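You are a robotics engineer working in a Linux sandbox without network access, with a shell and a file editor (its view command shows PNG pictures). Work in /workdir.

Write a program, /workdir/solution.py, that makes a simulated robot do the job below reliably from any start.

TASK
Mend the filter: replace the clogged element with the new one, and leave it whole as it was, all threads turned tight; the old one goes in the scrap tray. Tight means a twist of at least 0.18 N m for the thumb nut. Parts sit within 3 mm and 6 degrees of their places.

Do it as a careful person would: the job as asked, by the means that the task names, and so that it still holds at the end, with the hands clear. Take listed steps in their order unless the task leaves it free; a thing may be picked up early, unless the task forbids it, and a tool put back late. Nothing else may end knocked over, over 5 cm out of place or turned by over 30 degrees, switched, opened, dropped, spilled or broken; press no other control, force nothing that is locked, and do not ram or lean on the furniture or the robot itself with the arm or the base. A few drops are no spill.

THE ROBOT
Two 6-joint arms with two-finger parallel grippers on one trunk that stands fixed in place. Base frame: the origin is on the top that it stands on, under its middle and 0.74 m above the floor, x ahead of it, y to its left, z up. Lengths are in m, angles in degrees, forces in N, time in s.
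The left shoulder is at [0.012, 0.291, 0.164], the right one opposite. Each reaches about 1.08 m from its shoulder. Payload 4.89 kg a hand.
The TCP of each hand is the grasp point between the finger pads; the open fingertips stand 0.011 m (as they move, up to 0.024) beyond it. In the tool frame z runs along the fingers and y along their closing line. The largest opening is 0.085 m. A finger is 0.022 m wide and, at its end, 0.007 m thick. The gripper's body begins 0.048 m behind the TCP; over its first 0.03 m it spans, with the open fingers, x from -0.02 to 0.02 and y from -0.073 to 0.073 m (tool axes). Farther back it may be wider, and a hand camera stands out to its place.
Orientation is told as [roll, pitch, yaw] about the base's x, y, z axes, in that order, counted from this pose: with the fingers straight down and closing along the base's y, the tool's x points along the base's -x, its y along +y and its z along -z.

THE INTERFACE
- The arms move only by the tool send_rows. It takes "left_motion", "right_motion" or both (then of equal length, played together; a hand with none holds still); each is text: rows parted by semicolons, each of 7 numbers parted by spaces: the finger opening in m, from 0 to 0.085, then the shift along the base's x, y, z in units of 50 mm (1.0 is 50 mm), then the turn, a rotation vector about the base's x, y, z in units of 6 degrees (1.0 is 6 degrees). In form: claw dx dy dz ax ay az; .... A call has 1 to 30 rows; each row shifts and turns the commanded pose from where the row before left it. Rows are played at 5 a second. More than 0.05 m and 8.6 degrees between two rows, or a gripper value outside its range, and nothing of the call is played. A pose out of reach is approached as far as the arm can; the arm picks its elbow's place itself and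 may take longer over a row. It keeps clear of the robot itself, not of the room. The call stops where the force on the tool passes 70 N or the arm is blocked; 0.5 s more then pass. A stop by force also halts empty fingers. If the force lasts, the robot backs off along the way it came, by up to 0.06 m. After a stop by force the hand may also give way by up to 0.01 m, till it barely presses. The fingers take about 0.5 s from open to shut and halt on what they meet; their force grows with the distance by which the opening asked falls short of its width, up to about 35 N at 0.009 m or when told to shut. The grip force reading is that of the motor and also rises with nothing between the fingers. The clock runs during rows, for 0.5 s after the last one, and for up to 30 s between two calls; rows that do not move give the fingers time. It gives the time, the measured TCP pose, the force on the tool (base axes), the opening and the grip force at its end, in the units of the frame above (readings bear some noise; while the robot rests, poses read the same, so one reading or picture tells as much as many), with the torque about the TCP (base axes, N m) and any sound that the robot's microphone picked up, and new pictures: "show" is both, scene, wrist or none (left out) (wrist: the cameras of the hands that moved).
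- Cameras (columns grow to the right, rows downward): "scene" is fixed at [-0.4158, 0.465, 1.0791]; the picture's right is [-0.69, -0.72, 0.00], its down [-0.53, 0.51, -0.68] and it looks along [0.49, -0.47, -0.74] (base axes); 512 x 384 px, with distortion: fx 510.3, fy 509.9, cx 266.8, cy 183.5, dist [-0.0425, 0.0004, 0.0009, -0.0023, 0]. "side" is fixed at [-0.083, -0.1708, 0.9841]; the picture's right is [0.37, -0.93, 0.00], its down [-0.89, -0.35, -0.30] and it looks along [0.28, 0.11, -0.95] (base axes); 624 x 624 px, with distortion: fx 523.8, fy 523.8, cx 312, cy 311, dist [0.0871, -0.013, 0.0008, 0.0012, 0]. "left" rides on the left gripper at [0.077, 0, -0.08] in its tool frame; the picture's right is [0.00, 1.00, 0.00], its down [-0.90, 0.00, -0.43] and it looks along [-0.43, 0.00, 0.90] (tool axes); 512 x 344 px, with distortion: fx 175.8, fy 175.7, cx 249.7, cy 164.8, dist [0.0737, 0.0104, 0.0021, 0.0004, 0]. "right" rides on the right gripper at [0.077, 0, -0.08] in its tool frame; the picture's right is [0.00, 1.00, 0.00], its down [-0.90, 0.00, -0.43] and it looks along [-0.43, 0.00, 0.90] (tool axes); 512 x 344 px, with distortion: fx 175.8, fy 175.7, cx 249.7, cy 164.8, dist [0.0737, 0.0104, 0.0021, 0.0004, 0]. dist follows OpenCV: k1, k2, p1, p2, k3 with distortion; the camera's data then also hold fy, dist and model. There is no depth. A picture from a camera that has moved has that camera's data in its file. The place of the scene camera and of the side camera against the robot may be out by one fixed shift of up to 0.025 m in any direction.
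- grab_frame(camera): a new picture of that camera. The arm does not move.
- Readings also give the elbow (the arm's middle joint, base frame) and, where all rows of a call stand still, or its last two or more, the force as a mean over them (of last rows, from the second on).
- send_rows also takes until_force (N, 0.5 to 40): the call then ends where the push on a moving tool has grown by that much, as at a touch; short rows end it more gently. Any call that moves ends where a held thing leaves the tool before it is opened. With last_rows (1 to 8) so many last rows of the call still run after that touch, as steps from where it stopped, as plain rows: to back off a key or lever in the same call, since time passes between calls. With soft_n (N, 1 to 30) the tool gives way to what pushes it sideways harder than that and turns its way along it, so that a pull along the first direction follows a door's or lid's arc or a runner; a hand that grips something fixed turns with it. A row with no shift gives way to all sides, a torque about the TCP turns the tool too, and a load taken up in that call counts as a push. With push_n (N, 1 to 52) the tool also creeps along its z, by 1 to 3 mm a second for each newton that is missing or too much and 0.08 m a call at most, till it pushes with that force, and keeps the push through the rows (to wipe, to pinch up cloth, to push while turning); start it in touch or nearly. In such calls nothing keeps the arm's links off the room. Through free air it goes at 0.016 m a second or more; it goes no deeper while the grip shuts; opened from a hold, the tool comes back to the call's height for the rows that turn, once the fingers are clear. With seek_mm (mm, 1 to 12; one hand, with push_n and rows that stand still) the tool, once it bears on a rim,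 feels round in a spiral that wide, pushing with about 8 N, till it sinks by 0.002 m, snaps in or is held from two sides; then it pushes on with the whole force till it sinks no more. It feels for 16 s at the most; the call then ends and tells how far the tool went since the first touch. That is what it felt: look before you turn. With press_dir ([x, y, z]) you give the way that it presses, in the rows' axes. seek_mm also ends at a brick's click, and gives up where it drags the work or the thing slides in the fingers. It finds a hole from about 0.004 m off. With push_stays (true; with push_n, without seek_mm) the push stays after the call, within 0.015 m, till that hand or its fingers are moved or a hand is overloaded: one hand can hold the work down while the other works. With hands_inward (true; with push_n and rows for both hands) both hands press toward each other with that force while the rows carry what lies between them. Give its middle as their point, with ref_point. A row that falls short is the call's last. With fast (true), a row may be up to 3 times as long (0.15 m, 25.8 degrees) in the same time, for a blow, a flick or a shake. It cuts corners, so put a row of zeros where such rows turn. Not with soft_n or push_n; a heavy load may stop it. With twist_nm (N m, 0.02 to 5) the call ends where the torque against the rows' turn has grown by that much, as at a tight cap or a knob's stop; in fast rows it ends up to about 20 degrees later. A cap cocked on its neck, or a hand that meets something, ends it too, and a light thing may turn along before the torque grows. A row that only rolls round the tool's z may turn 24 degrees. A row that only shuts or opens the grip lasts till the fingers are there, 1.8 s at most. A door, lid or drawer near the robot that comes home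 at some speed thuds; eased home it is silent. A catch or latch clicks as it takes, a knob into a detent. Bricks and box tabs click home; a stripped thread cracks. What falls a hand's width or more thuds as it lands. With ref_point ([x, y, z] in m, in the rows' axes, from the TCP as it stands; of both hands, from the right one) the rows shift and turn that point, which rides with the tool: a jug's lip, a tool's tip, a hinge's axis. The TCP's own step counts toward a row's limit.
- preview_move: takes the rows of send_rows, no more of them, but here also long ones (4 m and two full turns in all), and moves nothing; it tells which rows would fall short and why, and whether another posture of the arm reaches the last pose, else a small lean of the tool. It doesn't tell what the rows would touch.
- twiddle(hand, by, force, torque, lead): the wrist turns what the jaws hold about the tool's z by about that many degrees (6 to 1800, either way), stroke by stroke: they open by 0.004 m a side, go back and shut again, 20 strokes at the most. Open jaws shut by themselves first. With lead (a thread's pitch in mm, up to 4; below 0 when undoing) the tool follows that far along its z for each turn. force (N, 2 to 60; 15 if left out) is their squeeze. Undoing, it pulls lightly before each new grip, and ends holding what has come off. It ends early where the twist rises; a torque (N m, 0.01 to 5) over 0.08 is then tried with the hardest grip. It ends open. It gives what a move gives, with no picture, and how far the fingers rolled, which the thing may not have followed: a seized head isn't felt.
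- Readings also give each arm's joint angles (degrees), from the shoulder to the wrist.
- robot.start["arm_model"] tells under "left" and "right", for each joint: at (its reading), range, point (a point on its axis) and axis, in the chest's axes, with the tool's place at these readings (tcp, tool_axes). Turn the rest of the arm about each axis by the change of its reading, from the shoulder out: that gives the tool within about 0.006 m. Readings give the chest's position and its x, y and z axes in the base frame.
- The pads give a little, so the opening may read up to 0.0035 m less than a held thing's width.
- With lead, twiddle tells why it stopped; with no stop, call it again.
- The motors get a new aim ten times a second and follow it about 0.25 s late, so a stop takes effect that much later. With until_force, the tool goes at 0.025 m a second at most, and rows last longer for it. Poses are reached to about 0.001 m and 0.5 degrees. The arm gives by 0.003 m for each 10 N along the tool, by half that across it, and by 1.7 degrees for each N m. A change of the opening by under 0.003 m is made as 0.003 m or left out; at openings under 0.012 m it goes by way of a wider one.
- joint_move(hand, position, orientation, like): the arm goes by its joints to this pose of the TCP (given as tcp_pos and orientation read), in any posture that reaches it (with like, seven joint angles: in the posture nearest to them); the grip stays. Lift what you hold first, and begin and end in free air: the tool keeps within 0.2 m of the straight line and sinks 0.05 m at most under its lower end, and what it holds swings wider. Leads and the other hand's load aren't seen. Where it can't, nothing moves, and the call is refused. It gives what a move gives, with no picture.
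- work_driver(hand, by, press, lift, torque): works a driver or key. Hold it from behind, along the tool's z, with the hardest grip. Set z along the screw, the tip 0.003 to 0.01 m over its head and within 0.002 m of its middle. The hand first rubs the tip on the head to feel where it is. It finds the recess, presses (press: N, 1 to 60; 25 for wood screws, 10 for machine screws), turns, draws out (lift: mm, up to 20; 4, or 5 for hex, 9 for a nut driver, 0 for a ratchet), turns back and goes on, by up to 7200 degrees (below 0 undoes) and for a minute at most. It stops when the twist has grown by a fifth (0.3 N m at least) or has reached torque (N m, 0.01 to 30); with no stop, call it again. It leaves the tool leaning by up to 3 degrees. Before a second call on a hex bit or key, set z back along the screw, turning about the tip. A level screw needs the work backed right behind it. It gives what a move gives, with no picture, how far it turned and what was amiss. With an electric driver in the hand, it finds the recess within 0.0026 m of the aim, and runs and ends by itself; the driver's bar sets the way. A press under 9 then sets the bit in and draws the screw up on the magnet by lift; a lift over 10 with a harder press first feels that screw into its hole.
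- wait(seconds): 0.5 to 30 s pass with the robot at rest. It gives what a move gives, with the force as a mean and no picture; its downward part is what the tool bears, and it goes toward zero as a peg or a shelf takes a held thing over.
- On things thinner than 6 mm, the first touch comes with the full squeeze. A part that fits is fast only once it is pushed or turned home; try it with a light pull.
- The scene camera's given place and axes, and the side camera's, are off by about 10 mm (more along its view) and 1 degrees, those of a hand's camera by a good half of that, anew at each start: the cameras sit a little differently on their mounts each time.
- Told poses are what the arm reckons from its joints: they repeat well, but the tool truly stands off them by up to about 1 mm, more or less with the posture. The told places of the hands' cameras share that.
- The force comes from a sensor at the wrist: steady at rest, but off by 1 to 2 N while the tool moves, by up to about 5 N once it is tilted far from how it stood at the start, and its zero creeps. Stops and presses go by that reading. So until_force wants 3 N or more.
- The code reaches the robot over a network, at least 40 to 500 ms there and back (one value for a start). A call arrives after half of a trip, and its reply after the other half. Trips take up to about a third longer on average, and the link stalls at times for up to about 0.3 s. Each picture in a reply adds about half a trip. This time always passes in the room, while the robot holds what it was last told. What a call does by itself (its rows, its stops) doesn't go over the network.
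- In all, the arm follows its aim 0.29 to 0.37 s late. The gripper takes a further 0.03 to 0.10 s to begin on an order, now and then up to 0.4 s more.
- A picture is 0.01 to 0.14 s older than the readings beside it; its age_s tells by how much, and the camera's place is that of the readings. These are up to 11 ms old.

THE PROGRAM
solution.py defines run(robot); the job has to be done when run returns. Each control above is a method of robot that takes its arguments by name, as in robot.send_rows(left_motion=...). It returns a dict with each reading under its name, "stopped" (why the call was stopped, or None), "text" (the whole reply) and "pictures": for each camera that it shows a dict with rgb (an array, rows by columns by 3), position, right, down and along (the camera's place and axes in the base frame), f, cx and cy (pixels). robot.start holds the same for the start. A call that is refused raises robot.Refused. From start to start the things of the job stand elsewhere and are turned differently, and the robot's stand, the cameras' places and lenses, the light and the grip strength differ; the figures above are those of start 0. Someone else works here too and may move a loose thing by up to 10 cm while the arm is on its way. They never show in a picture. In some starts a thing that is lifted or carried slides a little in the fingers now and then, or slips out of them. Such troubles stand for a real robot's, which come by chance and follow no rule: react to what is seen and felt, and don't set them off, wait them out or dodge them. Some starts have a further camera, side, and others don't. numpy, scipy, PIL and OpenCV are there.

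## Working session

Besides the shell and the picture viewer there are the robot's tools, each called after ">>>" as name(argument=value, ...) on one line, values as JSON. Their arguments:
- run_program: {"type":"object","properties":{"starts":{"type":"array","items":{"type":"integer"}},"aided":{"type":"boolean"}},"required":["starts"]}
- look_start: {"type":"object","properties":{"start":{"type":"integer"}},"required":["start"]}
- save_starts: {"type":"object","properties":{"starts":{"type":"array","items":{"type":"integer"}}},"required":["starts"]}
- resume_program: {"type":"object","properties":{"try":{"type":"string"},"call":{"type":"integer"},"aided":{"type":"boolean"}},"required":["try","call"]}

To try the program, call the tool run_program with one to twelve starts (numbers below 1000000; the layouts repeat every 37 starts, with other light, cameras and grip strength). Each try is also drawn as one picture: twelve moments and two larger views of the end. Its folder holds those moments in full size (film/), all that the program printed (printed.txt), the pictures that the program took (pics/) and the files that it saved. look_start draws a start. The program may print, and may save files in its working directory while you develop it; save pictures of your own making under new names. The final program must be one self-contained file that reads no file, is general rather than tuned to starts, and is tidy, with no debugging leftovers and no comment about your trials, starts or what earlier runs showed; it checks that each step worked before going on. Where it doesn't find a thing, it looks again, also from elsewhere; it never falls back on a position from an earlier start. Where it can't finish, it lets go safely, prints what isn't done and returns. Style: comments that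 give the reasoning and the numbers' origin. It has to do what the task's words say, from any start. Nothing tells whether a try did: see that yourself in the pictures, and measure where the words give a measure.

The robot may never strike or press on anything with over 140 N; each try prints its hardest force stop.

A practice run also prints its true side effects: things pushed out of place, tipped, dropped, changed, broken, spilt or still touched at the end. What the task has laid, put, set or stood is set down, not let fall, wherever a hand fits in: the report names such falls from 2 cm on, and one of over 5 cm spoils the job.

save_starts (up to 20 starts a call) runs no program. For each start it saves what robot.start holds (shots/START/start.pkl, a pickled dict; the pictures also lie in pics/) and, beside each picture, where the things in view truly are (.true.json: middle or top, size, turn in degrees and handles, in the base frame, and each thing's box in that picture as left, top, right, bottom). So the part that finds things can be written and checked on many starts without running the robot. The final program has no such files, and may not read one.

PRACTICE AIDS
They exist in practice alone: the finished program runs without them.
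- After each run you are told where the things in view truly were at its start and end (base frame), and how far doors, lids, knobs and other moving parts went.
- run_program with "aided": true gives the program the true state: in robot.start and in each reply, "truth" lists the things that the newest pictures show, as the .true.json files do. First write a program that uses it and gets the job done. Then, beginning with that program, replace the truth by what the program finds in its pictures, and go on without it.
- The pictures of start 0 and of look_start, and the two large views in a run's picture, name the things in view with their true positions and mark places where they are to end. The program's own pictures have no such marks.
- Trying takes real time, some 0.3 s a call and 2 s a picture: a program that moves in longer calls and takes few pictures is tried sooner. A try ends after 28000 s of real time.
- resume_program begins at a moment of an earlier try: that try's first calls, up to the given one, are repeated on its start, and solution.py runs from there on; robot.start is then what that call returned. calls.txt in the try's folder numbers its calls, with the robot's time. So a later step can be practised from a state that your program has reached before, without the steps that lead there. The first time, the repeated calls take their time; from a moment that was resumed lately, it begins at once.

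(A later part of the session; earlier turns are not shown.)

```bash
cd /workdir; cat src/b_see.py
```

```text
# ---------------------------------------------------------------------------------------------
# Seeing. Only the hands' cameras are used: the fixed ones are often hidden behind the arms.
# ---------------------------------------------------------------------------------------------

CELL = 0.004    # the grid on which things are first searched for
GRID = np.moveaxis(np.mgrid[-0.24:0.52:CELL, -0.44:0.44:CELL], 0, -1)


def ramp(values, low, high):
    return np.clip((values - low) / (high - low), 0, 1)


class Camera:
    """What is learnt about one hand's camera."""

    def __init__(self):
        self.mount = np.zeros(6)    # its true seat: shift and turn (radians) in its own axes
        self.grey = None            # the colour that it gives the grey bench
        self.calibrated = False


class View:
    """One picture, with maps of how yellow, red, blue and light each pixel is."""

    def __init__(self, camera, picture):
        self.camera, self.picture = camera, picture
        self.position = np.array(picture['position'])
        self.axes = np.array([picture['right'], picture['down'], picture['along']])
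        self.rgb = cv2.GaussianBlur(picture['rgb'].astype(np.float32), (0, 0), 0.6)
        if camera.grey is None:
            camera.grey = self.bench_colour()
        self.rgb *= 100 / camera.grey.astype(np.float32)
        r, g, b = np.moveaxis(self.rgb, -1, 0)
        top = self.rgb.max(-1) + 12     # the 12 keeps the grain of dark pixels from counting
        self.yellow = (np.minimum(r, g) - b) / top
        self.red = (r - np.maximum(g, b)) / top
        self.blue = (b - r) / top
        self.light = (r + g) / 200
        self.shades = np.dstack([np.log(self.light + 0.1), 2 * self.yellow, 2 * self.red])
        self.clear = np.ones(self.light.shape, np.uint8)    # 0 where the fingers are in the way

    def bench_colour(self):
        """Much of what lies between the arms is bench, which is bluer than leaflet and floor."""
        points = raised(np.moveaxis(np.mgrid[-0.03:0.2:CELL, -0.3:0.3:CELL], 0, -1), 0)
        colours = self.sample(self.rgb, points).reshape(-1, 3)
        colours = colours[colours[:, 1] > 0.6 * np.nanmedian(colours[:, 1])]
        order = np.argsort(colours[:, 2] / (colours[:, 0] + 1))
        return np.median(colours[order[int(0.5 * len(order)):int(0.8 * len(order))]], 0)

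    def project(self, points, mount=None):
        """Pixels of points in the base frame; far off the picture for those not in front."""
        mount = self.camera.mount if mount is None else mount
        local = (points - self.position) @ self.axes.T - mount[:3]
        local = local @ Rotation.from_rotvec(mount[3:]).as_matrix()
        x, y = np.moveaxis(local[..., :2] / np.maximum(local[..., 2:], 1e-3), -1, 0)
        k1, k2, p1, p2, k3 = self.picture['dist']
        r2 = np.minimum(x * x + y * y, 4)
        radial = 1 + r2 * (k1 + r2 * (k2 + r2 * k3))
        u = x * radial + 2 * p1 * x * y + p2 * (r2 + 2 * x * x)
        v = y * radial + 2 * p2 * x * y + p1 * (r2 + 2 * y * y)
        pixels = np.stack([u * self.picture['f'] + self.picture['cx'],
                           v * self.picture['fy'] + self.picture['cy']], -1)
        return np.where((local[..., 2:] > 0.01) & (r2[..., None] < 4), pixels, -1000)

    def sample(self, image, points):
        """A map's values at a table of points; NaN outside the picture."""
        pixels = self.project(points).astype(np.float32)
        return cv2.remap(image.astype(np.float32), pixels, None, cv2.INTER_LINEAR,
                         borderValue=[np.nan] * 3)

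    def blank(self, mask, points):
        """Zero what lies within the outline of these points."""
        pixels = self.project(points)
        if pixels.min() > -1000:
            cv2.fillConvexPoly(mask, cv2.convexHull(pixels.round().astype(np.int32)), 0)

    def beside(self, card, parts=()):
        """A map that is 0 on the fingers, on the given (part, lie)s and on the leaflet.

        The leaflet's drawings look just like the real things.
        """
        mask = self.clear.copy()
        face = card_points(card, *np.mgrid[0:1:15j, -1:1:20j])
        for i, j in np.ndindex(14, 19):
            self.blank(mask, face[i:i + 2, j:j + 2].reshape(-1, 3))
        for part, lie in parts:
            ends = lie[:3] + np.outer([-1, 1], lie[3:]) * (part.height / 2 + 0.002)
            self.blank(mask, np.vstack([circle(end, lie[3:], part.radius + 0.003) for end in ends]))
        return mask


def card_points(frame, up, along):
    """Points of the leaflet's face; `up` runs from 0 to 1 and `along` from -1 to 1."""
    return raised(out_of(np.stack([up * CARD_LEAN, along * CARD_HALF], -1), frame), up * CARD_TOP)


def outline(half, count=8):
    """Points round a rectangle."""
    corners = np.array([[1, 1], [-1, 1], [-1, -1], [1, -1], [1, 1]]) * half
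    return np.concatenate([np.linspace(a, b, count, False) for a, b in zip(corners, corners[1:])])


def search(views, marks, turns=(0,), allowed=True):
    """The frame (x, y, turn) at which a pattern fits the views best, and its mean score.

    marks(view) lists the pattern as (map, height, points, weight): the map should be 1 at these
    points where the weight is positive and 0 where it is negative. A thing fits in all views
    only at its true place and height, which is what tells it from look-alikes.
    """
    pad, (rows, columns) = 70, GRID.shape[:2]
    total = np.zeros((len(turns), rows, columns), np.float32)
    for view in views:
        score = np.zeros_like(total)
        for image, z, points, weight in marks(view):
            layer = np.pad(np.nan_to_num(view.sample(image, raised(GRID, z))), pad)
            layer *= weight / len(points)
            for k, turn in enumerate(turns):
                for i, j in np.rint(out_of(points, [0, 0, turn]) / CELL).astype(int) + pad:
                    score[k] += layer[i:i + rows, j:j + columns]
        total += np.maximum(score, 0) / len(views)
    total = ndimage.gaussian_filter(total, (0, 0.7, 0.7)) * allowed
    k, i, j = np.unravel_index(total.argmax(), total.shape)
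    # The middle of the peak is finer than the grid.
    peak = np.maximum(total[k] - 0.85 * total[k, i, j] + 1e-9, 0)
    peak *= np.linalg.norm(GRID - GRID[i, j], axis=-1) < 0.03
    return np.r_[np.tensordot(peak, GRID) / peak.sum(), turns[k]], total[k, i, j]


def find_card(views):
    """The leaflet: cream just inside its lower and side edges, and not just outside."""
    def marks(view):
        cream = ramp(view.yellow, 0.02, 0.07) * ramp(view.light, 0.6, 1.2)
        foot = np.linspace([0, -CARD_HALF], [0, CARD_HALF], 16)
        found = [(cream, 0.012, foot + [0.006, 0], 0.5), (cream, 0, foot - [0.01, 0], -0.5)]
        for up in np.linspace(0.1, 0.7, 5):
            for inset, weight in ((0.008, 0.1), (-0.008, -0.1)):
                edges = [[up * CARD_LEAN, way * (CARD_HALF - inset)] for way in (-1, 1)]
                found.append((cream, up * CARD_TOP, edges, weight))
        return found
    # It stands behind the work or behind the robot, and faces the work.
    turns = np.r_[-24:25:2, 156:205:2]
    facing = np.moveaxis((GRID - [0.05, 0]) @ heading(turns), -1, 0) > 0
    return search(views, marks, turns, facing)


def find_filter(views, card):
    """The filter: a blue plate under a dark nut, with the bowl's amber top round the nut."""
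    def marks(view):
        blue = ramp(view.blue, 0.1, 0.22) * view.beside(card)
        amber = ramp(view.yellow, 0.1, 0.3) * view.beside(card)
        return [(blue, 0.004, outline(PLATE - 0.006), 0.8), (blue, 0, outline(PLATE + 0.01), -0.8),
                (amber, BOWL.home, ring(0.022), 0.6), (amber, NUT.home, ring(0.007), -0.6),
                (amber, BOWL.home, ring(0.036), -0.3)]
    return search(views, marks, np.arange(-90, 90, 10))


def find_tray(views, card, allowed=True):
    """The tray: red along its rim and on its floor, and not round it."""
    def marks(view):
        red = ramp(view.red, 0.25, 0.4) * view.beside(card)
        return [(red, TRAY_RIM, outline(TRAY - 0.005), 0.7), (red, TRAY_FLOOR, ring(0.035), 0.3),
                (red, TRAY_RIM, outline(TRAY + 0.007), -0.7)]
    return search(views, marks, np.arange(-90, 90, 5), allowed)


def find_element(views, card):
    """The new element: from foot to top a purer yellow than any brass."""
    def marks(view):
        yellow = ramp(view.yellow, 0.3, 0.42) * view.beside(card)
        return [(yellow, NEW.height, ring(0.014), 0.7), (yellow, 0.01, ring(0.01), 0.3),
                (yellow, NEW.height / 2, ring(0.05), -1)]
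    return search(views, marks)


# The circular edges that a part shows from above: (radius, depth below its top, weight).
ELEMENT_RIMS = [(0.02, 0, 2), (0.008, 0, 1)]
RIMS = {NUT: [(0.0143, 0, 2), (0.0034, 0, 1), (0.0143, NUT.height, 1)],
        BOWL: [(0.026, 0, 1), (0.0135, 0, 1), (0.0038, 0, 0.5)],
        SEAT: [(0.015, 0.009, 1), (0.0095, 0, 1), (0.0035, 0, 0.5)],
        OLD: ELEMENT_RIMS, NEW: ELEMENT_RIMS}
HOUSING_RIMS = [(HOUSING_RADIUS, 0, 1), (0.0275, 0, 1), (0.021, 0.004, 1)]


def find_rims(view, rims, top, near, reach):
    """The middle of a set of level circles, within `reach` of `near`, and how well they fit.

    The picture is laid flat at each circle's height; edges count by running along the circle.
    The fit is about 1 for clean edges all round and about 0 for bench.
    """
    cell = 0.0005 if reach < 0.04 else 0.001
    span = int((max(radius for radius, _, _ in rims) + 0.003) / cell)
    half = int(reach / cell) + span
    offsets = np.moveaxis(np.mgrid[-half:half + 1, -half:half + 1], 0, -1) * cell
    local = offsets[half - span:half + span + 1, half - span:half + span + 1] @ [1, 1j]
    pixel = np.linalg.norm(view.position - raised(near, top)) / view.picture['f']
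    score = 0
    for radius, depth, weight in rims:
        flat = view.sample(view.shades, raised(near + offsets, top - depth))
        flat = cv2.GaussianBlur(flat, (0, 0), max(0.6, 0.4 * pixel / cell))
        dx, dy = np.nan_to_num(np.gradient(flat, cell / pixel, axis=(0, 1)))
        # Squaring doubles the angles, so that an edge counts whichever side is the lighter.
        edge = ((dx + 1j * dy) ** 2).sum(-1)
        edge /= (np.abs(edge) + 0.04 ** 2) ** 0.75 * 0.4
        band = np.exp(-((np.abs(local) - radius) / max(cell, 0.7 * pixel)) ** 2)
        if depth and radius == rims[0][0]:      # of a foot only the camera's side shows
            band *= (local / ((view.position[:2] - near) @ [1, 1j] + 1e-9)).real > 0
        kernel = band * np.exp(2j * np.angle(local)) * weight / band.sum()
        score = (score + cv2.filter2D(edge.real, -1, kernel.real)
                 + cv2.filter2D(edge.imag, -1, kernel.imag))
    score = score / sum(weight for _, _, weight in rims) * (np.linalg.norm(offsets, axis=-1) < reach)
    best = np.unravel_index(score.argmax(), score.shape)
    peak = np.maximum(score - 0.7 * score[best] + 1e-9, 0)
    peak *= np.linalg.norm(offsets - offsets[best], axis=-1) < 0.003
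    return near + np.tensordot(peak, offsets) / peak.sum(), score[best]


def calibrate(sightings, guess):
    """Fit the camera's seat to pictures of one standing point, and return that point's xy.

    Each sighting is (view, height, xy as found). The camera's error turns with the hand while
    the point stays, so sightings from different sides and heights tell the two apart.
    """
    camera = sightings[0][0].camera
    seen = [view.project(raised(xy, z)) for view, z, xy in sightings]
    spread = np.r_[0.005, 0.005, 0.008, np.radians([0.6] * 3)]  # what the mount may be off by

    def misfit(unknown):
        pixels = [view.project(raised(unknown[6:], z), unknown[:6] * spread)
                  for view, z, _ in sightings]
        return np.r_[(np.array(pixels) - seen).ravel() / 0.3, 0.5 * unknown[:6]]

    fit = optimize.least_squares(misfit, np.r_[np.zeros(6), guess], loss='soft_l1',
                                 x_scale=[1] * 6 + [0.005] * 2)
    camera.mount, camera.calibrated = fit.x[:6] * spread, True
    dbg('  misfit', round(0.3 * np.abs(fit.fun[:-6]).max(), 2))
    return fit.x[6:]


def bare_bench(views):
    """The cells of the grid round which some view shows nothing but grey bench."""
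    bare = np.zeros(GRID.shape[:2], bool)
    disc = np.linalg.norm(np.mgrid[-8:9, -8:9], axis=0) <= 8
    for view in views:
        tint = cv2.blur(view.blue, (3, 3))
        grey = (np.abs(tint) < 0.08) & (view.light > 0.35)
        seen = np.nan_to_num(view.sample(grey, raised(GRID, 0)))
        bare |= cv2.filter2D(seen, -1, disc / disc.sum()) > 0.97
    return bare


# A part as it shows from any side: its widest drum (radius, from, to, counted from its foot), and
# circles (radius, level, the end from which it shows). The bowl's cap shows through its wall.
ELEMENT_SHAPE = (0.02, 0, 0.048), [(0.008, 0, -1), (0.008, 0.048, 1)]
SHAPES = {NUT: ((0.0147, 0.004, 0.015), [(0.0034, 0, -1), (0.009, 0, -1), (0.0034, 0.015, 1)]),
          BOWL: ((0.0262, 0, 0.064), [(0.0135, 0.064, 0), (0.0038, 0.064, 0)]),
          SEAT: ((0.015, 0, 0.0025), [(0.0035, 0, -1), (0.0095, 0.012, 1), (0.0035, 0.012, 1)]),
          OLD: ELEMENT_SHAPE, NEW: ELEMENT_SHAPE}


def colour_of(part, view):
    """A map of how well each pixel's colour suits a part."""
    if part is NUT:     # black, but it shines: only darker than the bench round it; a brass hub
        bench = cv2.medianBlur(np.uint8(np.clip(80 * view.light, 1, 255)), 61) / 80
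        black = ramp(-view.light / bench, -0.95, -0.6) * ramp(-np.abs(view.blue), -0.22, -0.12)
        return np.maximum(black, ramp(view.yellow, 0.15, 0.3))
    if part is OLD:     # brown to black
        return np.maximum(ramp(-view.light, -0.35, -0.2), ramp(view.yellow, 0.04, 0.1))
    return ramp(view.yellow, 0.05, 0.2) if part is BOWL else ramp(view.yellow, 0.15, 0.3)


class Likeness:
    """Tells how well a view shows a part at given lies: about 0 for bench and 1 at best."""

    def __init__(self, view, part, mask):
        self.view, self.part = view, part
        dy, dx = np.gradient(view.shades, axis=(0, 1))
        edge = ((dx + 1j * dy) ** 2).sum(-1)
        edge /= ndimage.maximum_filter(np.abs(edge), 5) + 0.04 ** 2     # faint edges count as well
        maps = np.dstack([edge.real, edge.imag, colour_of(part, view)])
        maps *= mask[..., None]
        self.maps = cv2.GaussianBlur(maps.astype(np.float32), (0, 0), 0.8)

    def at(self, pixels):
        x, y = pixels.real.astype(np.float32), pixels.imag.astype(np.float32)
        return cv2.remap(self.maps, x, y, cv2.INTER_LINEAR)

    def curves(self, lies):
        """The part's edges as rows of complex pixels, each with a weight; its outline first."""
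        (radius, low, high), circles = SHAPES[self.part]
        middle, axis = lies[:, None, :3], lies[:, None, 3:]
        above = np.sum((self.view.position - middle) * axis, -1, keepdims=True)
        aside = self.view.position - middle - above * axis
        u, v = unit(aside), np.cross(axis, unit(aside))

        def arc(r, level, about, half, count):
            angles = about + half * np.linspace(-1, 1, count)[:, None]
            points = r * (np.cos(angles) * u + np.sin(angles) * v)
            return self.view.project(points + middle + (level - self.part.height / 2) * axis) @ [1, 1j]

        # Of the drum's wall the camera sees this far round, to either side.
        wall = np.arccos(radius / np.maximum(np.linalg.norm(aside, axis=-1, keepdims=True), radius))
        near, far = np.where(above > 0, high, low), np.where(above > 0, low, high)
        back, front = arc(radius, near, np.pi, np.pi - wall, 13), arc(radius, far, 0, wall, 9)
        outline = np.hstack([back, np.linspace(back[:, -1], front[:, 0], 6, axis=1)[:, 1:-1],
                             front, np.linspace(front[:, -1], back[:, 0], 6, axis=1)[:, 1:]])
        return [(outline, 1), (arc(radius, near, 0, wall, 9), 0.5)] + [
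            (arc(r, level, 0, np.pi, 13), above[:, 0] * end >= 0) for r, level, end in circles]

    def __call__(self, lies):
        curves = self.curves(lies)
        points = np.hstack([(curve[:, 1:] + curve[:, :-1]) / 2 for curve, _ in curves])
        steps = np.hstack([np.diff(curve) * weight for curve, weight in curves]) + 1e-9
        normal, share = 1j * steps / np.abs(steps), np.abs(steps)
        share /= share.sum(1, keepdims=True)
        along = (self.at(points) @ [1, 1j, 0] * normal.conj() ** 2).real
        edges = np.sum(along * share, 1)
        # Edges that all run one way belong to something straight.
        edges -= 0.5 * np.abs(np.sum((along - edges[:, None]) * share * normal ** 2, 1))
        # The colour has to be there 2.5 pixels inside the outline, and not as far outside.
        points, normal, share = (a[:, :curves[0][0].shape[1] - 1] for a in (points, normal, share))
        middle = points.mean(1, keepdims=True)
        out = 2.5 * normal * np.sign(((points - middle) * normal.conj()).real)
        colour = (self.at(points - out) + self.at((points + middle) / 2)) / 2 - self.at(points + out)
        return edges + 0.4 * np.sum(colour[..., 2] * share, 1) / share.sum(1)


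def resting_lies(part, cells, bench):
    """The lies in which a part can come to rest at these places: on either end or on its side."""
    tilt = np.radians(122 if part is SEAT else 90)      # the seat leans on its narrower top
    turns = np.arange(0, 360, 20)
    axes = np.r_[[UP, -UP], raised(np.sin(tilt) * heading(turns).T, np.cos(tilt))]
    cells, axes = np.repeat(cells, len(axes), 0), np.tile(axes, (len(cells), 1))
    return np.c_[cells, bench.floor(part, cells) + rest_height(part, axes), axes]


def best_lie(views, part, lies, bench, hidden=()):
    """The lie, at or near one of the given ones, that fits the views best, and that fit."""
    likenesses = [Likeness(view, part, view.beside(bench.card, hidden)) for view in views]

    def fit(lies):
        batches = np.array_split(lies, len(lies) // 5000 + 1)
        return np.mean([np.concatenate([like(b) for b in batches]) for like in likenesses], 0)

    # The best few of each tilt are shaken, ever more gently, into whatever fits better.
    fits = fit(lies)
    lies = np.concatenate([lies[np.argsort(-np.where(lies[:, 5] == up, fits, -9))[:8]]
                           for up in np.unique(lies[:, 5])])
    random = np.random.default_rng(0)
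    for size in np.geomspace(1, 0.1, 20):
        tries = random.normal(0, size, (len(lies), 60, 6)) * [0.003, 0.003, 0.003, 0.15, 0.15, 0.15]
        tries[:, 0] = 0
        tries += lies[:, None]
        tries[..., 3:] = unit(tries[..., 3:])
        least = bench.floor(part, tries[..., :2]) + rest_height(part, tries[..., 3:])
        # One view cannot tell the height.
        tries[..., 2] = least if len(views) == 1 else np.maximum(tries[..., 2], least - 0.003)
        fits = fit(tries.reshape(-1, 6)).reshape(len(lies), -1)
        lies, fits = tries[np.arange(len(lies)), fits.argmax(1)], fits.max(1)
    return lies[fits.argmax()], fits.max()


def find_part(view, part, bench, but_not=()):
    """Where on the whole bench one view shows a part best, and that fit."""
    others = [item for item in bench.lies.items() if item[0] is not part]
    colour = ndimage.maximum_filter(colour_of(part, view) * view.beside(bench.card, others), 9)
    cells = GRID[view.sample(colour, raised(GRID, part.height / 2)) > 0.15]
    cells = cells[bench.distance(raised(cells, 0.012), [part, 'tray', 'filter']) > 0.008]
    cells = np.r_[cells[cells[:, 0] > BENCH_EDGE], [bench.stud]]
    feet = SHOULDER[:2] * [[1, 1], [1, -1]]
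    for xy, radius in [(foot, 0.08) for foot in feet] + [(xy, 0.02) for xy in but_not]:
        cells = cells[np.linalg.norm(cells - xy, axis=1) > radius]
    if not len(cells):
        return None, 0
    return best_lie([view], part, resting_lies(part, cells, bench), bench, others)


def find_near(views, part, xy, bench):
    """How a part lies within 0.03 of a place, going by close views from several sides; the fit."""
    cells = np.mgrid[-0.03:0.031:0.003, -0.03:0.031:0.003].reshape(2, -1).T
    lies = resting_lies(part, xy + cells[np.linalg.norm(cells, axis=1) < 0.031], bench)
    if np.linalg.norm(xy - bench.stud) < 0.03:      # it may have caught on its way down the stud
        caught = [standing(part, bench.stud, part.home + up) for up in np.arange(0, 0.03, 0.002)]
        lies = np.r_[lies, caught]
    others = [(other, lie) for other, lie in bench.lies.items() if not bench.on_stud(lie)]
    lie, fit = best_lie(views, part, lies, bench, others)
    if part.reversible and lie[5] < 0:
        lie[3:] *= -1
    return lie, fit
```

```bash
cd /workdir; cat src/c_hand.py; sed -n 1,370p src/d_job.py
```

```text
# ---------------------------------------------------------------------------------------------
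# One arm
# ---------------------------------------------------------------------------------------------


class Unfinished(Exception):
    """The job cannot go on."""


class Mishap(Exception):
    """A step went wrong with a part; it may be tried again once that part has been found."""


class Hand:
    """Drives one arm to absolute poses, and keeps its latest readings."""

    def __init__(self, robot, name):
        self.robot, self.name = robot, name
        self.side = 1 if name == 'left' else -1
        self.note(robot.start)
        self.aim = self.pose.copy()     # the commanded pose, from which rows count
        self.grip = 0.085               # the opening asked
        self.pitch = 0.0                # as last asked; a stop leaves the aim a little tilted
        self.load = None
        self.camera = Camera()

    def note(self, reply):
        self.pose = np.r_[reply[f'{self.name}_tcp_pos'], reply[f'{self.name}_orientation']]
        # Yaw is told within one turn; the first and last joints say which turn it is.
        joints = reply[f'{self.name}_joint angles']
        self.pose[5] += 360 * round((self.side * (joints[6] - joints[0]) - self.pose[5]) / 360)
        self.force = np.array(reply[f'{self.name}_wrist_force'])
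        self.twist = reply[f'{self.name}_torque'][2]
        self.opening = reply[f'{self.name}_opening']

    def rows(self, path, step, turn):
        rows = []
        for a, b in zip(path, path[1:]):
            spin = Rotation.from_matrix(tool_axes(b) @ tool_axes(a).T).magnitude()
            spin = max(np.degrees(spin), abs(b[5] - a[5]))
            count = max(np.linalg.norm(b[:3] - a[:3]) / step, spin / turn, 1)
            poses = np.linspace(a, b, int(np.ceil(count - 1e-6)) + 1)
            for p, q in zip(poses, poses[1:]):
                twist = Rotation.from_matrix(tool_axes(q) @ tool_axes(p).T).as_rotvec(degrees=True)
                values = [self.grip, *(q[:3] - p[:3]) / 0.05, *twist / 6]
                rows.append(' '.join(f'{value:.5f}' for value in values))
        return rows

    def move(self, *path, grip=None, step=0.04, turn=8, still=0, free=True, **options):
        """Go through the poses. Returns why the move was stopped, or None.

        `free` says that nothing holds the tool off its aim at the end.
        """
        if grip is not None:
            self.grip = grip
        if path:
            self.pitch = path[-1][4]
        path = [self.aim, *(path or [self.aim])]
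        path += path[-1:] * still
        rows = self.rows(path, step, turn)
        for first in range(0, len(rows), 30):
            motion = {f'{self.name}_motion': ';'.join(rows[first:first + 30])}
            reply = self.robot.send_rows(**motion, **options)
            self.note(reply)
            if reply['stopped']:
                break
        error = self.pose - path[-1]
        dev_move(self, reply, path[-1], options)
        short = np.abs(error[:3]).max() > (0.004 if free else 0.012) or abs(error[5]) > 8
        why = reply['stopped'] or ('it fell short' if short else None)
        # After a stop or a push the robot takes the pose that it has come to as its new aim.
        self.aim = (self.pose if why or 'push_n' in options else path[-1]).copy()
        if free and not why:
            # Its aim also drifts a little; part of the error is only the joints' dead band.
            self.aim[:3] += error[:3] - 0.6 * np.clip(error[:3], -0.001, 0.001)
            self.aim[3:] += np.where(np.abs(error[3:]) > 0.7, error[3:], 0)
        # The fingers are asked to shut 8 mm past a load, so they tell when it has gone.
        if self.load and self.opening < self.grip + 0.003:
            part, self.load = self.load.part, None
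            raise Mishap(f'the {part.name} has left the fingers')
        return why

    def go(self, *path, **options):
        """A move through free air, which has to arrive."""
        why = self.move(*path, **options)
        if why and np.linalg.norm(self.pose[:3] - path[-1][:3]) < 0.015:
            why = self.move(path[-1], still=1)
        if why:
            raise Unfinished(f'the {self.name} arm did not get where it was sent: {why}')

    def lower(self, pose, force=4):
        """Go down gently to a pose, or to a touch before that. Returns whether it touched."""
        step = 0.002 if self.aim[2] - pose[2] < 0.035 else 0.004
        return self.move(pose, step=step, until_force=force) is not None

    def at(self, xy=None, z=None, yaw=None):
        """The present aim with the given parts replaced."""
        return pose_at(self.aim[:2] if xy is None else xy, self.aim[2] if z is None else z,
                       self.aim[5] if yaw is None else yaw, self.pitch)

        self.move(grip=min(opening, 0.085), free=False)

    def look(self):
        reply = self.robot.grab_frame(camera=self.name)
        dev_truth(reply)
        view = View(self.camera, reply['pictures'][self.name])
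        for *point, radius in np.concatenate(finger_balls(self.opening)):
            middle = self.pose[:3] + tool_axes(self.pose) @ point
            view.blank(view.clear, circle(middle, middle - view.position, radius + 0.004))
        dev_view(view, reply)
        return view

    def reaches(self, *path):
        """Whether the robot, which knows its own links best, can follow this path."""
        rows = ';'.join(self.rows([self.aim, *path], 0.2, 60))
        return 'fall short' not in self.robot.preview_move(**{f'{self.name}_motion': rows})['text']


# ---------------------------------------------------------------------------------------------
# Both arms at the bench: getting about, and knowing where things are
# ---------------------------------------------------------------------------------------------

LOOK_OVER = 0.05    # from this far above a hold the fingers are clear and do not hide the part
FINGER_ROOM = 0.018     # how much wider than a part the fingers open to come down round it
SURE = 0.55
YAWS = np.arange(-60, 251, 10)  # those of the right hand; the left hand's are their mirror image


class Worker:
    """Works with one arm at a time: the bench is too narrow for two."""

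    def __init__(self, robot):
        self.hands = [Hand(robot, 'left'), Hand(robot, 'right')]
        self.bench = Bench()
        self.hand = None        # the arm at work; the other one is swung aside
        self.views = []         # those of the untouched bench
        self.bare = None        # the cells of the grid that are fit to stand a part on

    def other(self, hand):
        return self.hands[hand is self.hands[0]]

    def room(self, hand, poses, opening, load=None, ignore=()):
        """Clearance at the poses, with the other arm out of the way."""
        other = self.other(hand)
        aside = other.pose if self.hand is hand else self.way_aside(other)[-1]
        return self.bench.clearance(hand.side, poses, opening, aside, load, ignore)

    def room_down(self, hand, poses, load, ignore=()):
        """Clearance for coming straight down to each pose, to take or leave this load there."""
        columns = np.concatenate([lifted(poses, up) for up in np.linspace(0, LOOK_OVER, 4)])
        ignore = [load.part, 'bench', *ignore]
        return self.room(hand, columns, load.width + FINGER_ROOM, None, ignore).reshape(4, -1).min(0)

    def best_pose(self, hand, load, xy, ignore=()):
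        """The pose with most room in which this load rests at xy, and that room."""
        pitch, _, next_hold = load.way_up()
        poses = np.array([pose_at(xy, 0, -hand.side * yaw, pitch) for yaw in YAWS])
        axes = tool_axes(poses)
        poses[:, :3] -= axes @ load.lie[:3]
        poses[:, 2] += rest_height(load.part, axes @ load.lie[3:])
        poses[:, 2] = np.maximum(poses[:, 2], tip_drop(load.width, pitch))
        poses[:, 2] += self.bench.floor(load.part, xy)
        room = self.room_down(hand, poses, load, ignore)
        if next_hold:
            again = np.array([pose_at(xy, load.part.radius + 0.012, yaw + next_hold[1], next_hold[0])
                              for yaw in poses[:, 5]])
            room = np.minimum(room, self.room_down(hand, again, load))
        # Near 140 degrees the camera points away from both the mast and the leaflet.
        best = np.argmax(np.minimum(room, AMPLE) - 5e-5 * np.abs(YAWS - 140))
        return poses[best], room[best]

    @staticmethod
    def lookout(hand, yaw=90):
        """High over the bench, between the mast and the leaflet."""
        return pose_at([0.19, hand.side * 0.17], 0.36, -hand.side * yaw)

    def way_aside(self, hand):
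        """Poses that swing an arm outward about its foot, as far as the leaflet lets it.

        Its shoulder then no longer hangs over the bench. The hand stays close in while it passes
        the wall, and then stretches out so that the elbow does not lean back over the work.
        """
        foot = SHOULDER[:2] * [1, hand.side]
        bearings = np.arange(-54, 91, 12)
        radii = np.interp(bearings, [-54, -30, 20, 70], [0.32, 0.3, 0.3, 0.45])
        heights = np.interp(bearings, [-54, 0], [0.4, 0.5])
        way = np.array([pose_at(foot + r * heading(hand.side * a), z, hand.side * (a - 36))
                        for a, r, z in zip(bearings, radii, heights)])
        room = self.bench.clearance(hand.side, way, 0.085, self.lookout(self.other(hand)))
        return way[:max(1, np.cumprod(room > 0.015).sum())]

    def use(self, hand):
        """Let this arm work, with the other one swung aside."""
        if self.hand is hand:
            return
        idle = self.other(hand)
        if self.hand:
            self.travel(self.lookout(idle))
        idle.go(*self.way_aside(idle))
        if self.hand:
            hand.go(*self.way_aside(hand)[::-1], self.lookout(hand))
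        self.hand = hand

    def travel(self, goal):
        """Go to a pose by the shortest way that has room."""
        hand = self.hand
        start = hand.at()
        ends = self.room(hand, [start, goal], hand.opening, hand.load)
        margin = CARRY if hand.load else AMPLE

        def spare(poses):
            """The room beyond what is wanted; near its ends a way has no more than they have."""
            room = self.room(hand, poses, hand.opening, hand.load)
            wanted = [room_there + 0.1 * np.linalg.norm(poses[:, :2] - end[:2], axis=1)
                      for room_there, end in zip(ends, (start, goal))]
            return room - np.clip(np.minimum(*wanted), SCANT, margin) + 0.002

        # An empty hand stays up. A load is kept low, so that it has not far to fall if it slips.
        levels = (min if hand.load else max)(start[2], goal[2]) + 0.3 * np.linspace(0, 1, 13) ** 2
        levels = np.unique(np.r_[levels, max(start[2], goal[2])])
        yaws = [(start[5] + goal[5]) / 2, -hand.side * 140, -hand.side * 190]
        detours = [pose_at([x, y], 0, yaw) for x in (0.11, 0.16, 0.21)
                   for y in np.arange(-0.2, 0.21, 0.1) for yaw in yaws]
        detours.sort(key=lambda via: sum(np.hypot(*(via - end)[:2]) for end in (start, goal)))
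        best, best_spare = None, -np.inf
        for corners in [[start, goal]] + [[start, via, goal] for via in detours]:
            track = between(*np.array(corners) * [1, 1, 0, 1, 1, 1])
            table = np.repeat(track[:, None], len(levels), 1)
            table[..., 2] = levels
            spares = np.minimum(spare(table.reshape(-1, 6)), 0).reshape(len(track), -1)
            heights = levels[np.argmax(spares - 0.001 * levels, 1)]
            heights[[0, -1]] = np.maximum(heights[[0, -1]], [start[2], goal[2]])
            track[:, 2] = ndimage.maximum_filter1d(heights, 3) if hand.load else heights.max()
            least = spare(between(start, *track, goal)).min()
            if least > best_spare:
                best, best_spare = [start, *track, goal], least
            if least > -0.001:
                break
        least = self.room(hand, between(*best), hand.opening, hand.load).min()
        if least < min(SCANT, ends.min() - 0.001):
            raise Unfinished(f'the {hand.name} arm has no clear way to {goal[:3].round(3)}')
        dbg('  travel', mm(ends), mm(best_spare), len(corners), [mm(p[:3]) for p in bends(best)])
        hand.go(*bends(best)[1:], step=0.02 if hand.load else 0.04, still=1)

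    # ----- finding things -----

    def survey(self):
        """Find the leaflet, the filter, the tray and the new element from high up."""
        # The arm that is nearer to the middle makes way first; each begins by backing off the wall.
        for hand in sorted(self.hands, key=lambda hand: hand.side * hand.pose[1]):
            up = hand.at(hand.aim[:2] - [0.03, 0], max(0.36, hand.aim[2]))
            hand.go(up, self.lookout(hand, 170), still=1)
            self.views.append(hand.look())
            hand.go(self.lookout(hand), turn=20, still=1)
        self.views += [hand.look() for hand in self.hands]
        missing = self.recognise()
        for yaw in (130, 50):
            if missing:
                for hand in self.hands:
                    hand.go(self.lookout(hand, yaw), still=1)
                    self.views.append(hand.look())
                    hand.go(self.lookout(hand))
                missing = self.recognise()
        if missing:
            raise Unfinished(f'cannot see the {" or the ".join(missing)}')
        self.bare = bare_bench(self.views)

    def recognise(self):
        """Enter what the views show on the bench; returns the names of what they do not show."""
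        bench = self.bench
        bench.card, card = find_card(self.views)
        bench.plate, plate = find_filter(self.views, bench.card)
        bench.tray, tray = find_tray(self.views, bench.card)
        place, element = find_element(self.views, bench.card)
        bench.lies[NEW] = standing(NEW, place[:2])
        self.place_filter(bench.stud, STACK)
        # Each least fit lies between that of the thing, half hidden, and that of a look-alike.
        fits = {'leaflet': card > 0.18, 'filter': plate > 0.19, 'scrap tray': tray > 0.25,
                NEW.name: element > 0.2}
        say('survey', bench.card.round(3), bench.plate.round(3), bench.tray.round(3), place.round(3), np.round([card, plate, tray, element], 2))
        return [name for name, seen in fits.items() if not seen]

    def place_filter(self, xy, parts):
        self.bench.plate[:2] = xy
        self.bench.lies.update({part: standing(part, xy, part.home) for part in parts})

    def look_round(self, xy, z, count):
        """Pictures of a place from several sides, taken at height z or as little above as can be."""
        hand = self.hand
        yaws = sorted(-hand.side * np.arange(70, 231, 10), reverse=abs(hand.aim[5]) > 150)
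        for rise in np.arange(0, 0.2, 0.01):
            poses = np.array([pose_at(xy, z + rise, yaw) for yaw in yaws])
            poses = poses[self.room(hand, poses, hand.opening) > 0.01]
            if len(poses) > 4:
                break
        else:
            return []
        views = []
        for pose in poses[::-hand.side][np.linspace(0, len(poses) - 1, count).astype(int)]:
            self.travel(pose)
            views.append(hand.look())
        return views

    def calibrate_camera(self):
        """Fit the camera's seat to the top of the filter; returns where that shows, or None."""
        stack = [part for part, lie in self.bench.lies.items() if self.bench.on_stud(lie)]
        part = max(stack, key=lambda part: part.home, default=None)
        rims, top = (RIMS[part], part.home) if part else (HOUSING_RIMS, HOUSING_TOP)
        if part is NUT:
            rims = rims + [(0.026, NUT.home - BOWL.home, 1)]
        self.hand.set_grip(0.056)   # wide enough to see the top between the fingers
        sightings = []
        for rise, count in ((0.1, 2), (0.04, 3)):
            for view in self.look_round(self.bench.stud, max(top, 0.1) + rise, count):
                found, fit = find_rims(view, rims, top, self.bench.stud, 0.025)
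                dbg('  sight', mm(found), round(fit, 2))
                if fit > 0.35:
                    sightings.append((view, top, found))
        if len(sightings) < 3:
            return None
        self.views += [view for view, _, _ in sightings if part is NUT]
        return calibrate(sightings, self.bench.stud)

    def overlook(self, y=0.0):
        """A picture of the whole bench, from high over its middle or to one side of that."""
        hand = self.hand
        poses = np.array([pose_at([x, y], z, -hand.side * yaw) for z in (0.28, 0.32, 0.36)
                          for x in (0.16, 0.19) for yaw in (180, 165, 150)])
        self.travel(poses[np.minimum(self.room(hand, poses, hand.opening), AMPLE).argmax()])
        return hand.look()

    def follow_tray(self, view):
        """Take note if the tray has been moved; returns whether it has."""
        bench = self.bench
        tray, fit = find_tray([view], bench.card)
        nearby = np.linalg.norm(GRID - bench.tray[:2], axis=-1) < 0.008
        moved = fit > max(0.4, find_tray([view], bench.card, nearby)[1] + 0.15)
        say('tray', moved, mm(tray[:2] - bench.tray[:2]), round(fit, 2))
        if moved:
            bench.tray = tray
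        return moved

    def review(self):
        """Take note of loose things that someone has moved, so as to keep clear of them."""
        view, bench = self.overlook(), self.bench
        self.follow_tray(view)
        for part, lie in bench.lies.items():
            if not bench.on_stud(lie) and best_lie([view], part, lie[None], bench)[1] < 0.4:
                found, fit = find_part(view, part, bench)
                say('review', part.name, mm(lie[:2]), found is not None and mm(found[:2]), round(fit, 2))
                # A part that is merely hidden fits nowhere; a moved one goes 0.1 at most.
                if fit > 0.55 and np.linalg.norm(found[:2] - lie[:2]) < 0.12:
                    lie[:2] = found[:2]

    def sight(self, part):
        """Hover over a part that stands on the bench and find its exact place."""
        hand, lie = self.hand, self.bench.lies[part]
        for _ in range(3):
            pose, _ = self.best_pose(hand, Load.by_top(part), lie[:2])
            self.travel(pose_at(lie, top_of(part, lie) + LOOK_OVER, pose[5]))
            found, fit = find_rims(hand.look(), RIMS[part], top_of(part, lie), lie[:2], 0.025)
            say('sight', part.name, mm(found), mm(found - lie[:2]), round(fit, 2))
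            if fit < 0.4:
                break
            shift, lie[:2] = np.linalg.norm(found - lie[:2]), found
            if shift < 0.006:
                return
        raise Mishap(f'the {part.name} does not stand where it should')

    def examine(self, part, xy):
        """Look closely for a part round a place; enters its lie and returns True if it is there."""
        z = self.bench.floor(part, xy) + max(part.height, 2 * part.radius) + 0.04
        poses = np.array([pose_at(xy, z + 0.04, yaw) for yaw in range(-250, 251, 10)])
        hand = self.choose(lambda hand: self.room(hand, poses, hand.opening).max())
        if hand is None:
            return False
        self.use(hand)
        views = self.look_round(xy, z, 3)
        if not views:
            return False
        lie, fit = find_near(views, part, xy, self.bench)
        say('examine', part.name, mm(xy), mm(lie[:3]), lie[3:].round(2), round(fit, 2))
        dev_examine(self, part, xy, views)
        if fit < SURE:
            return False
        if lie[5] > 0.97 and not self.bench.on_stud(lie):
            lie = standing(part, lie[:2], self.bench.floor(part, lie[:2]) + part.height)
        self.bench.lies[part] = lie
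        return True

    def find(self, part, xy):
        """Look for a part: first where it was last, then all over, from several places."""
        self.bench.lies.pop(part, None)
        if self.examine(part, xy):
            return
        refuted = [xy]
        for hand, y in itertools.product((self.hand, self.other(self.hand)), (0, 0.14, -0.14)):
            self.use(hand)
            lie, fit = find_part(self.overlook(y), part, self.bench, refuted)
            say('search', part.name, hand.name, y, lie is not None and mm(lie[:3]), round(fit, 2))
            if fit > 0.35:
                if self.examine(part, lie[:2]):
                    return
                refuted.append(lie[:2])
        raise Unfinished(f'the {part.name} is nowhere to be seen')

    def choose(self, room_of, first=None):
        """The first choice or the arm at work if it has room, else whichever has more, or None."""
        first = first or self.hand
        if room_of(first) > 0.01:
            return first
        hand = max(self.hands, key=room_of)
        return hand if room_of(hand) > SCANT else None


# ---------------------------------------------------------------------------------------------
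# The job
# ---------------------------------------------------------------------------------------------

THREAD = 0.001      # the stud's pitch
HOME = 0.002        # a part counts as home this near; whatever it can catch on holds it 4 mm up


class Job(Worker):
    def __init__(self, robot):
        super().__init__(robot)
        self.main = None    # the arm that takes the filter apart and puts it together
        self.whole = None   # the height at which the nut's top was felt at first

    # ----- choosing places -----

    def stud_pose(self, hand, part):
        return self.best_pose(hand, Load.by_top(part), self.bench.stud, ['filter'])

    def free_spot(self, hand, load):
        """The pose that stands this load on the bare place nearest to the filter, or None."""
        bench = self.bench
        cells = GRID[::3, ::3][self.bare[::3, ::3]]
        cells = cells[(cells[:, 0] > 0) & (np.abs(cells[:, 1]) < 0.3) & ~bench.in_tray(cells)]
        cells = cells[bench.distance(raised(cells, 0.01), [load.part]) > load.part.radius + 0.025]
        for part, lie in bench.lies.items():    # leave room for the fingers round the others
            if part is not load.part and not bench.on_stud(lie):
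                cells = cells[np.linalg.norm(cells - lie[:2], axis=1) > 0.08]
        cells = cells[np.argsort(np.linalg.norm(cells - bench.stud, axis=1))]
        best, best_room = None, 0.008
        for xy in cells[:150]:
            pose, room = self.best_pose(hand, load, xy)
            if room > best_room:
                best, best_room = pose, room
            if room > 0.02:
                break
        return best

    def tray_pose(self, hand):
        """The best pose for standing the old element in the tray, 12 mm off its walls; the room."""
        slack = TRAY - TRAY_WALL - OLD.radius - 0.012
        spots = out_of(np.r_[[[0, 0]], outline(slack, 2)], self.bench.tray)
        ways = [self.best_pose(hand, Load.by_top(OLD), xy, ['tray']) for xy in spots]
        return max(ways, key=lambda way: min(way[1], 0.015))

    def take_pose(self, hand, part):
        lie = self.bench.lies[part]
        if self.bench.on_stud(lie):
            return self.stud_pose(hand, part)
        return self.best_pose(hand, Load.by_top(part), lie[:2])

    def choose_main(self):
        """The arm that can lay the three parts aside and leaves the least to the other."""
        def merit(hand):
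            lies, laid = dict(self.bench.lies), 0
            rooms = [self.tray_pose(hand)[1], self.take_pose(hand, NEW)[1]]
            for part in (NUT, BOWL, SEAT):
                pose = self.free_spot(hand, Load.by_top(part))
                if pose is not None:
                    self.bench.lies[part] = standing(part, pose[:2])
                    laid += 1
            self.bench.lies = lies
            say('merit', hand.name, laid, mm(rooms))
            return laid, sum(room > 0.01 for room in rooms), min(rooms)
        return max(self.hands, key=merit)

    # ----- taking -----

    def grasp(self, pose, load):
        """Come down round a part, from just above it, and shut the fingers on it."""
        hand, part = self.hand, load.part
```

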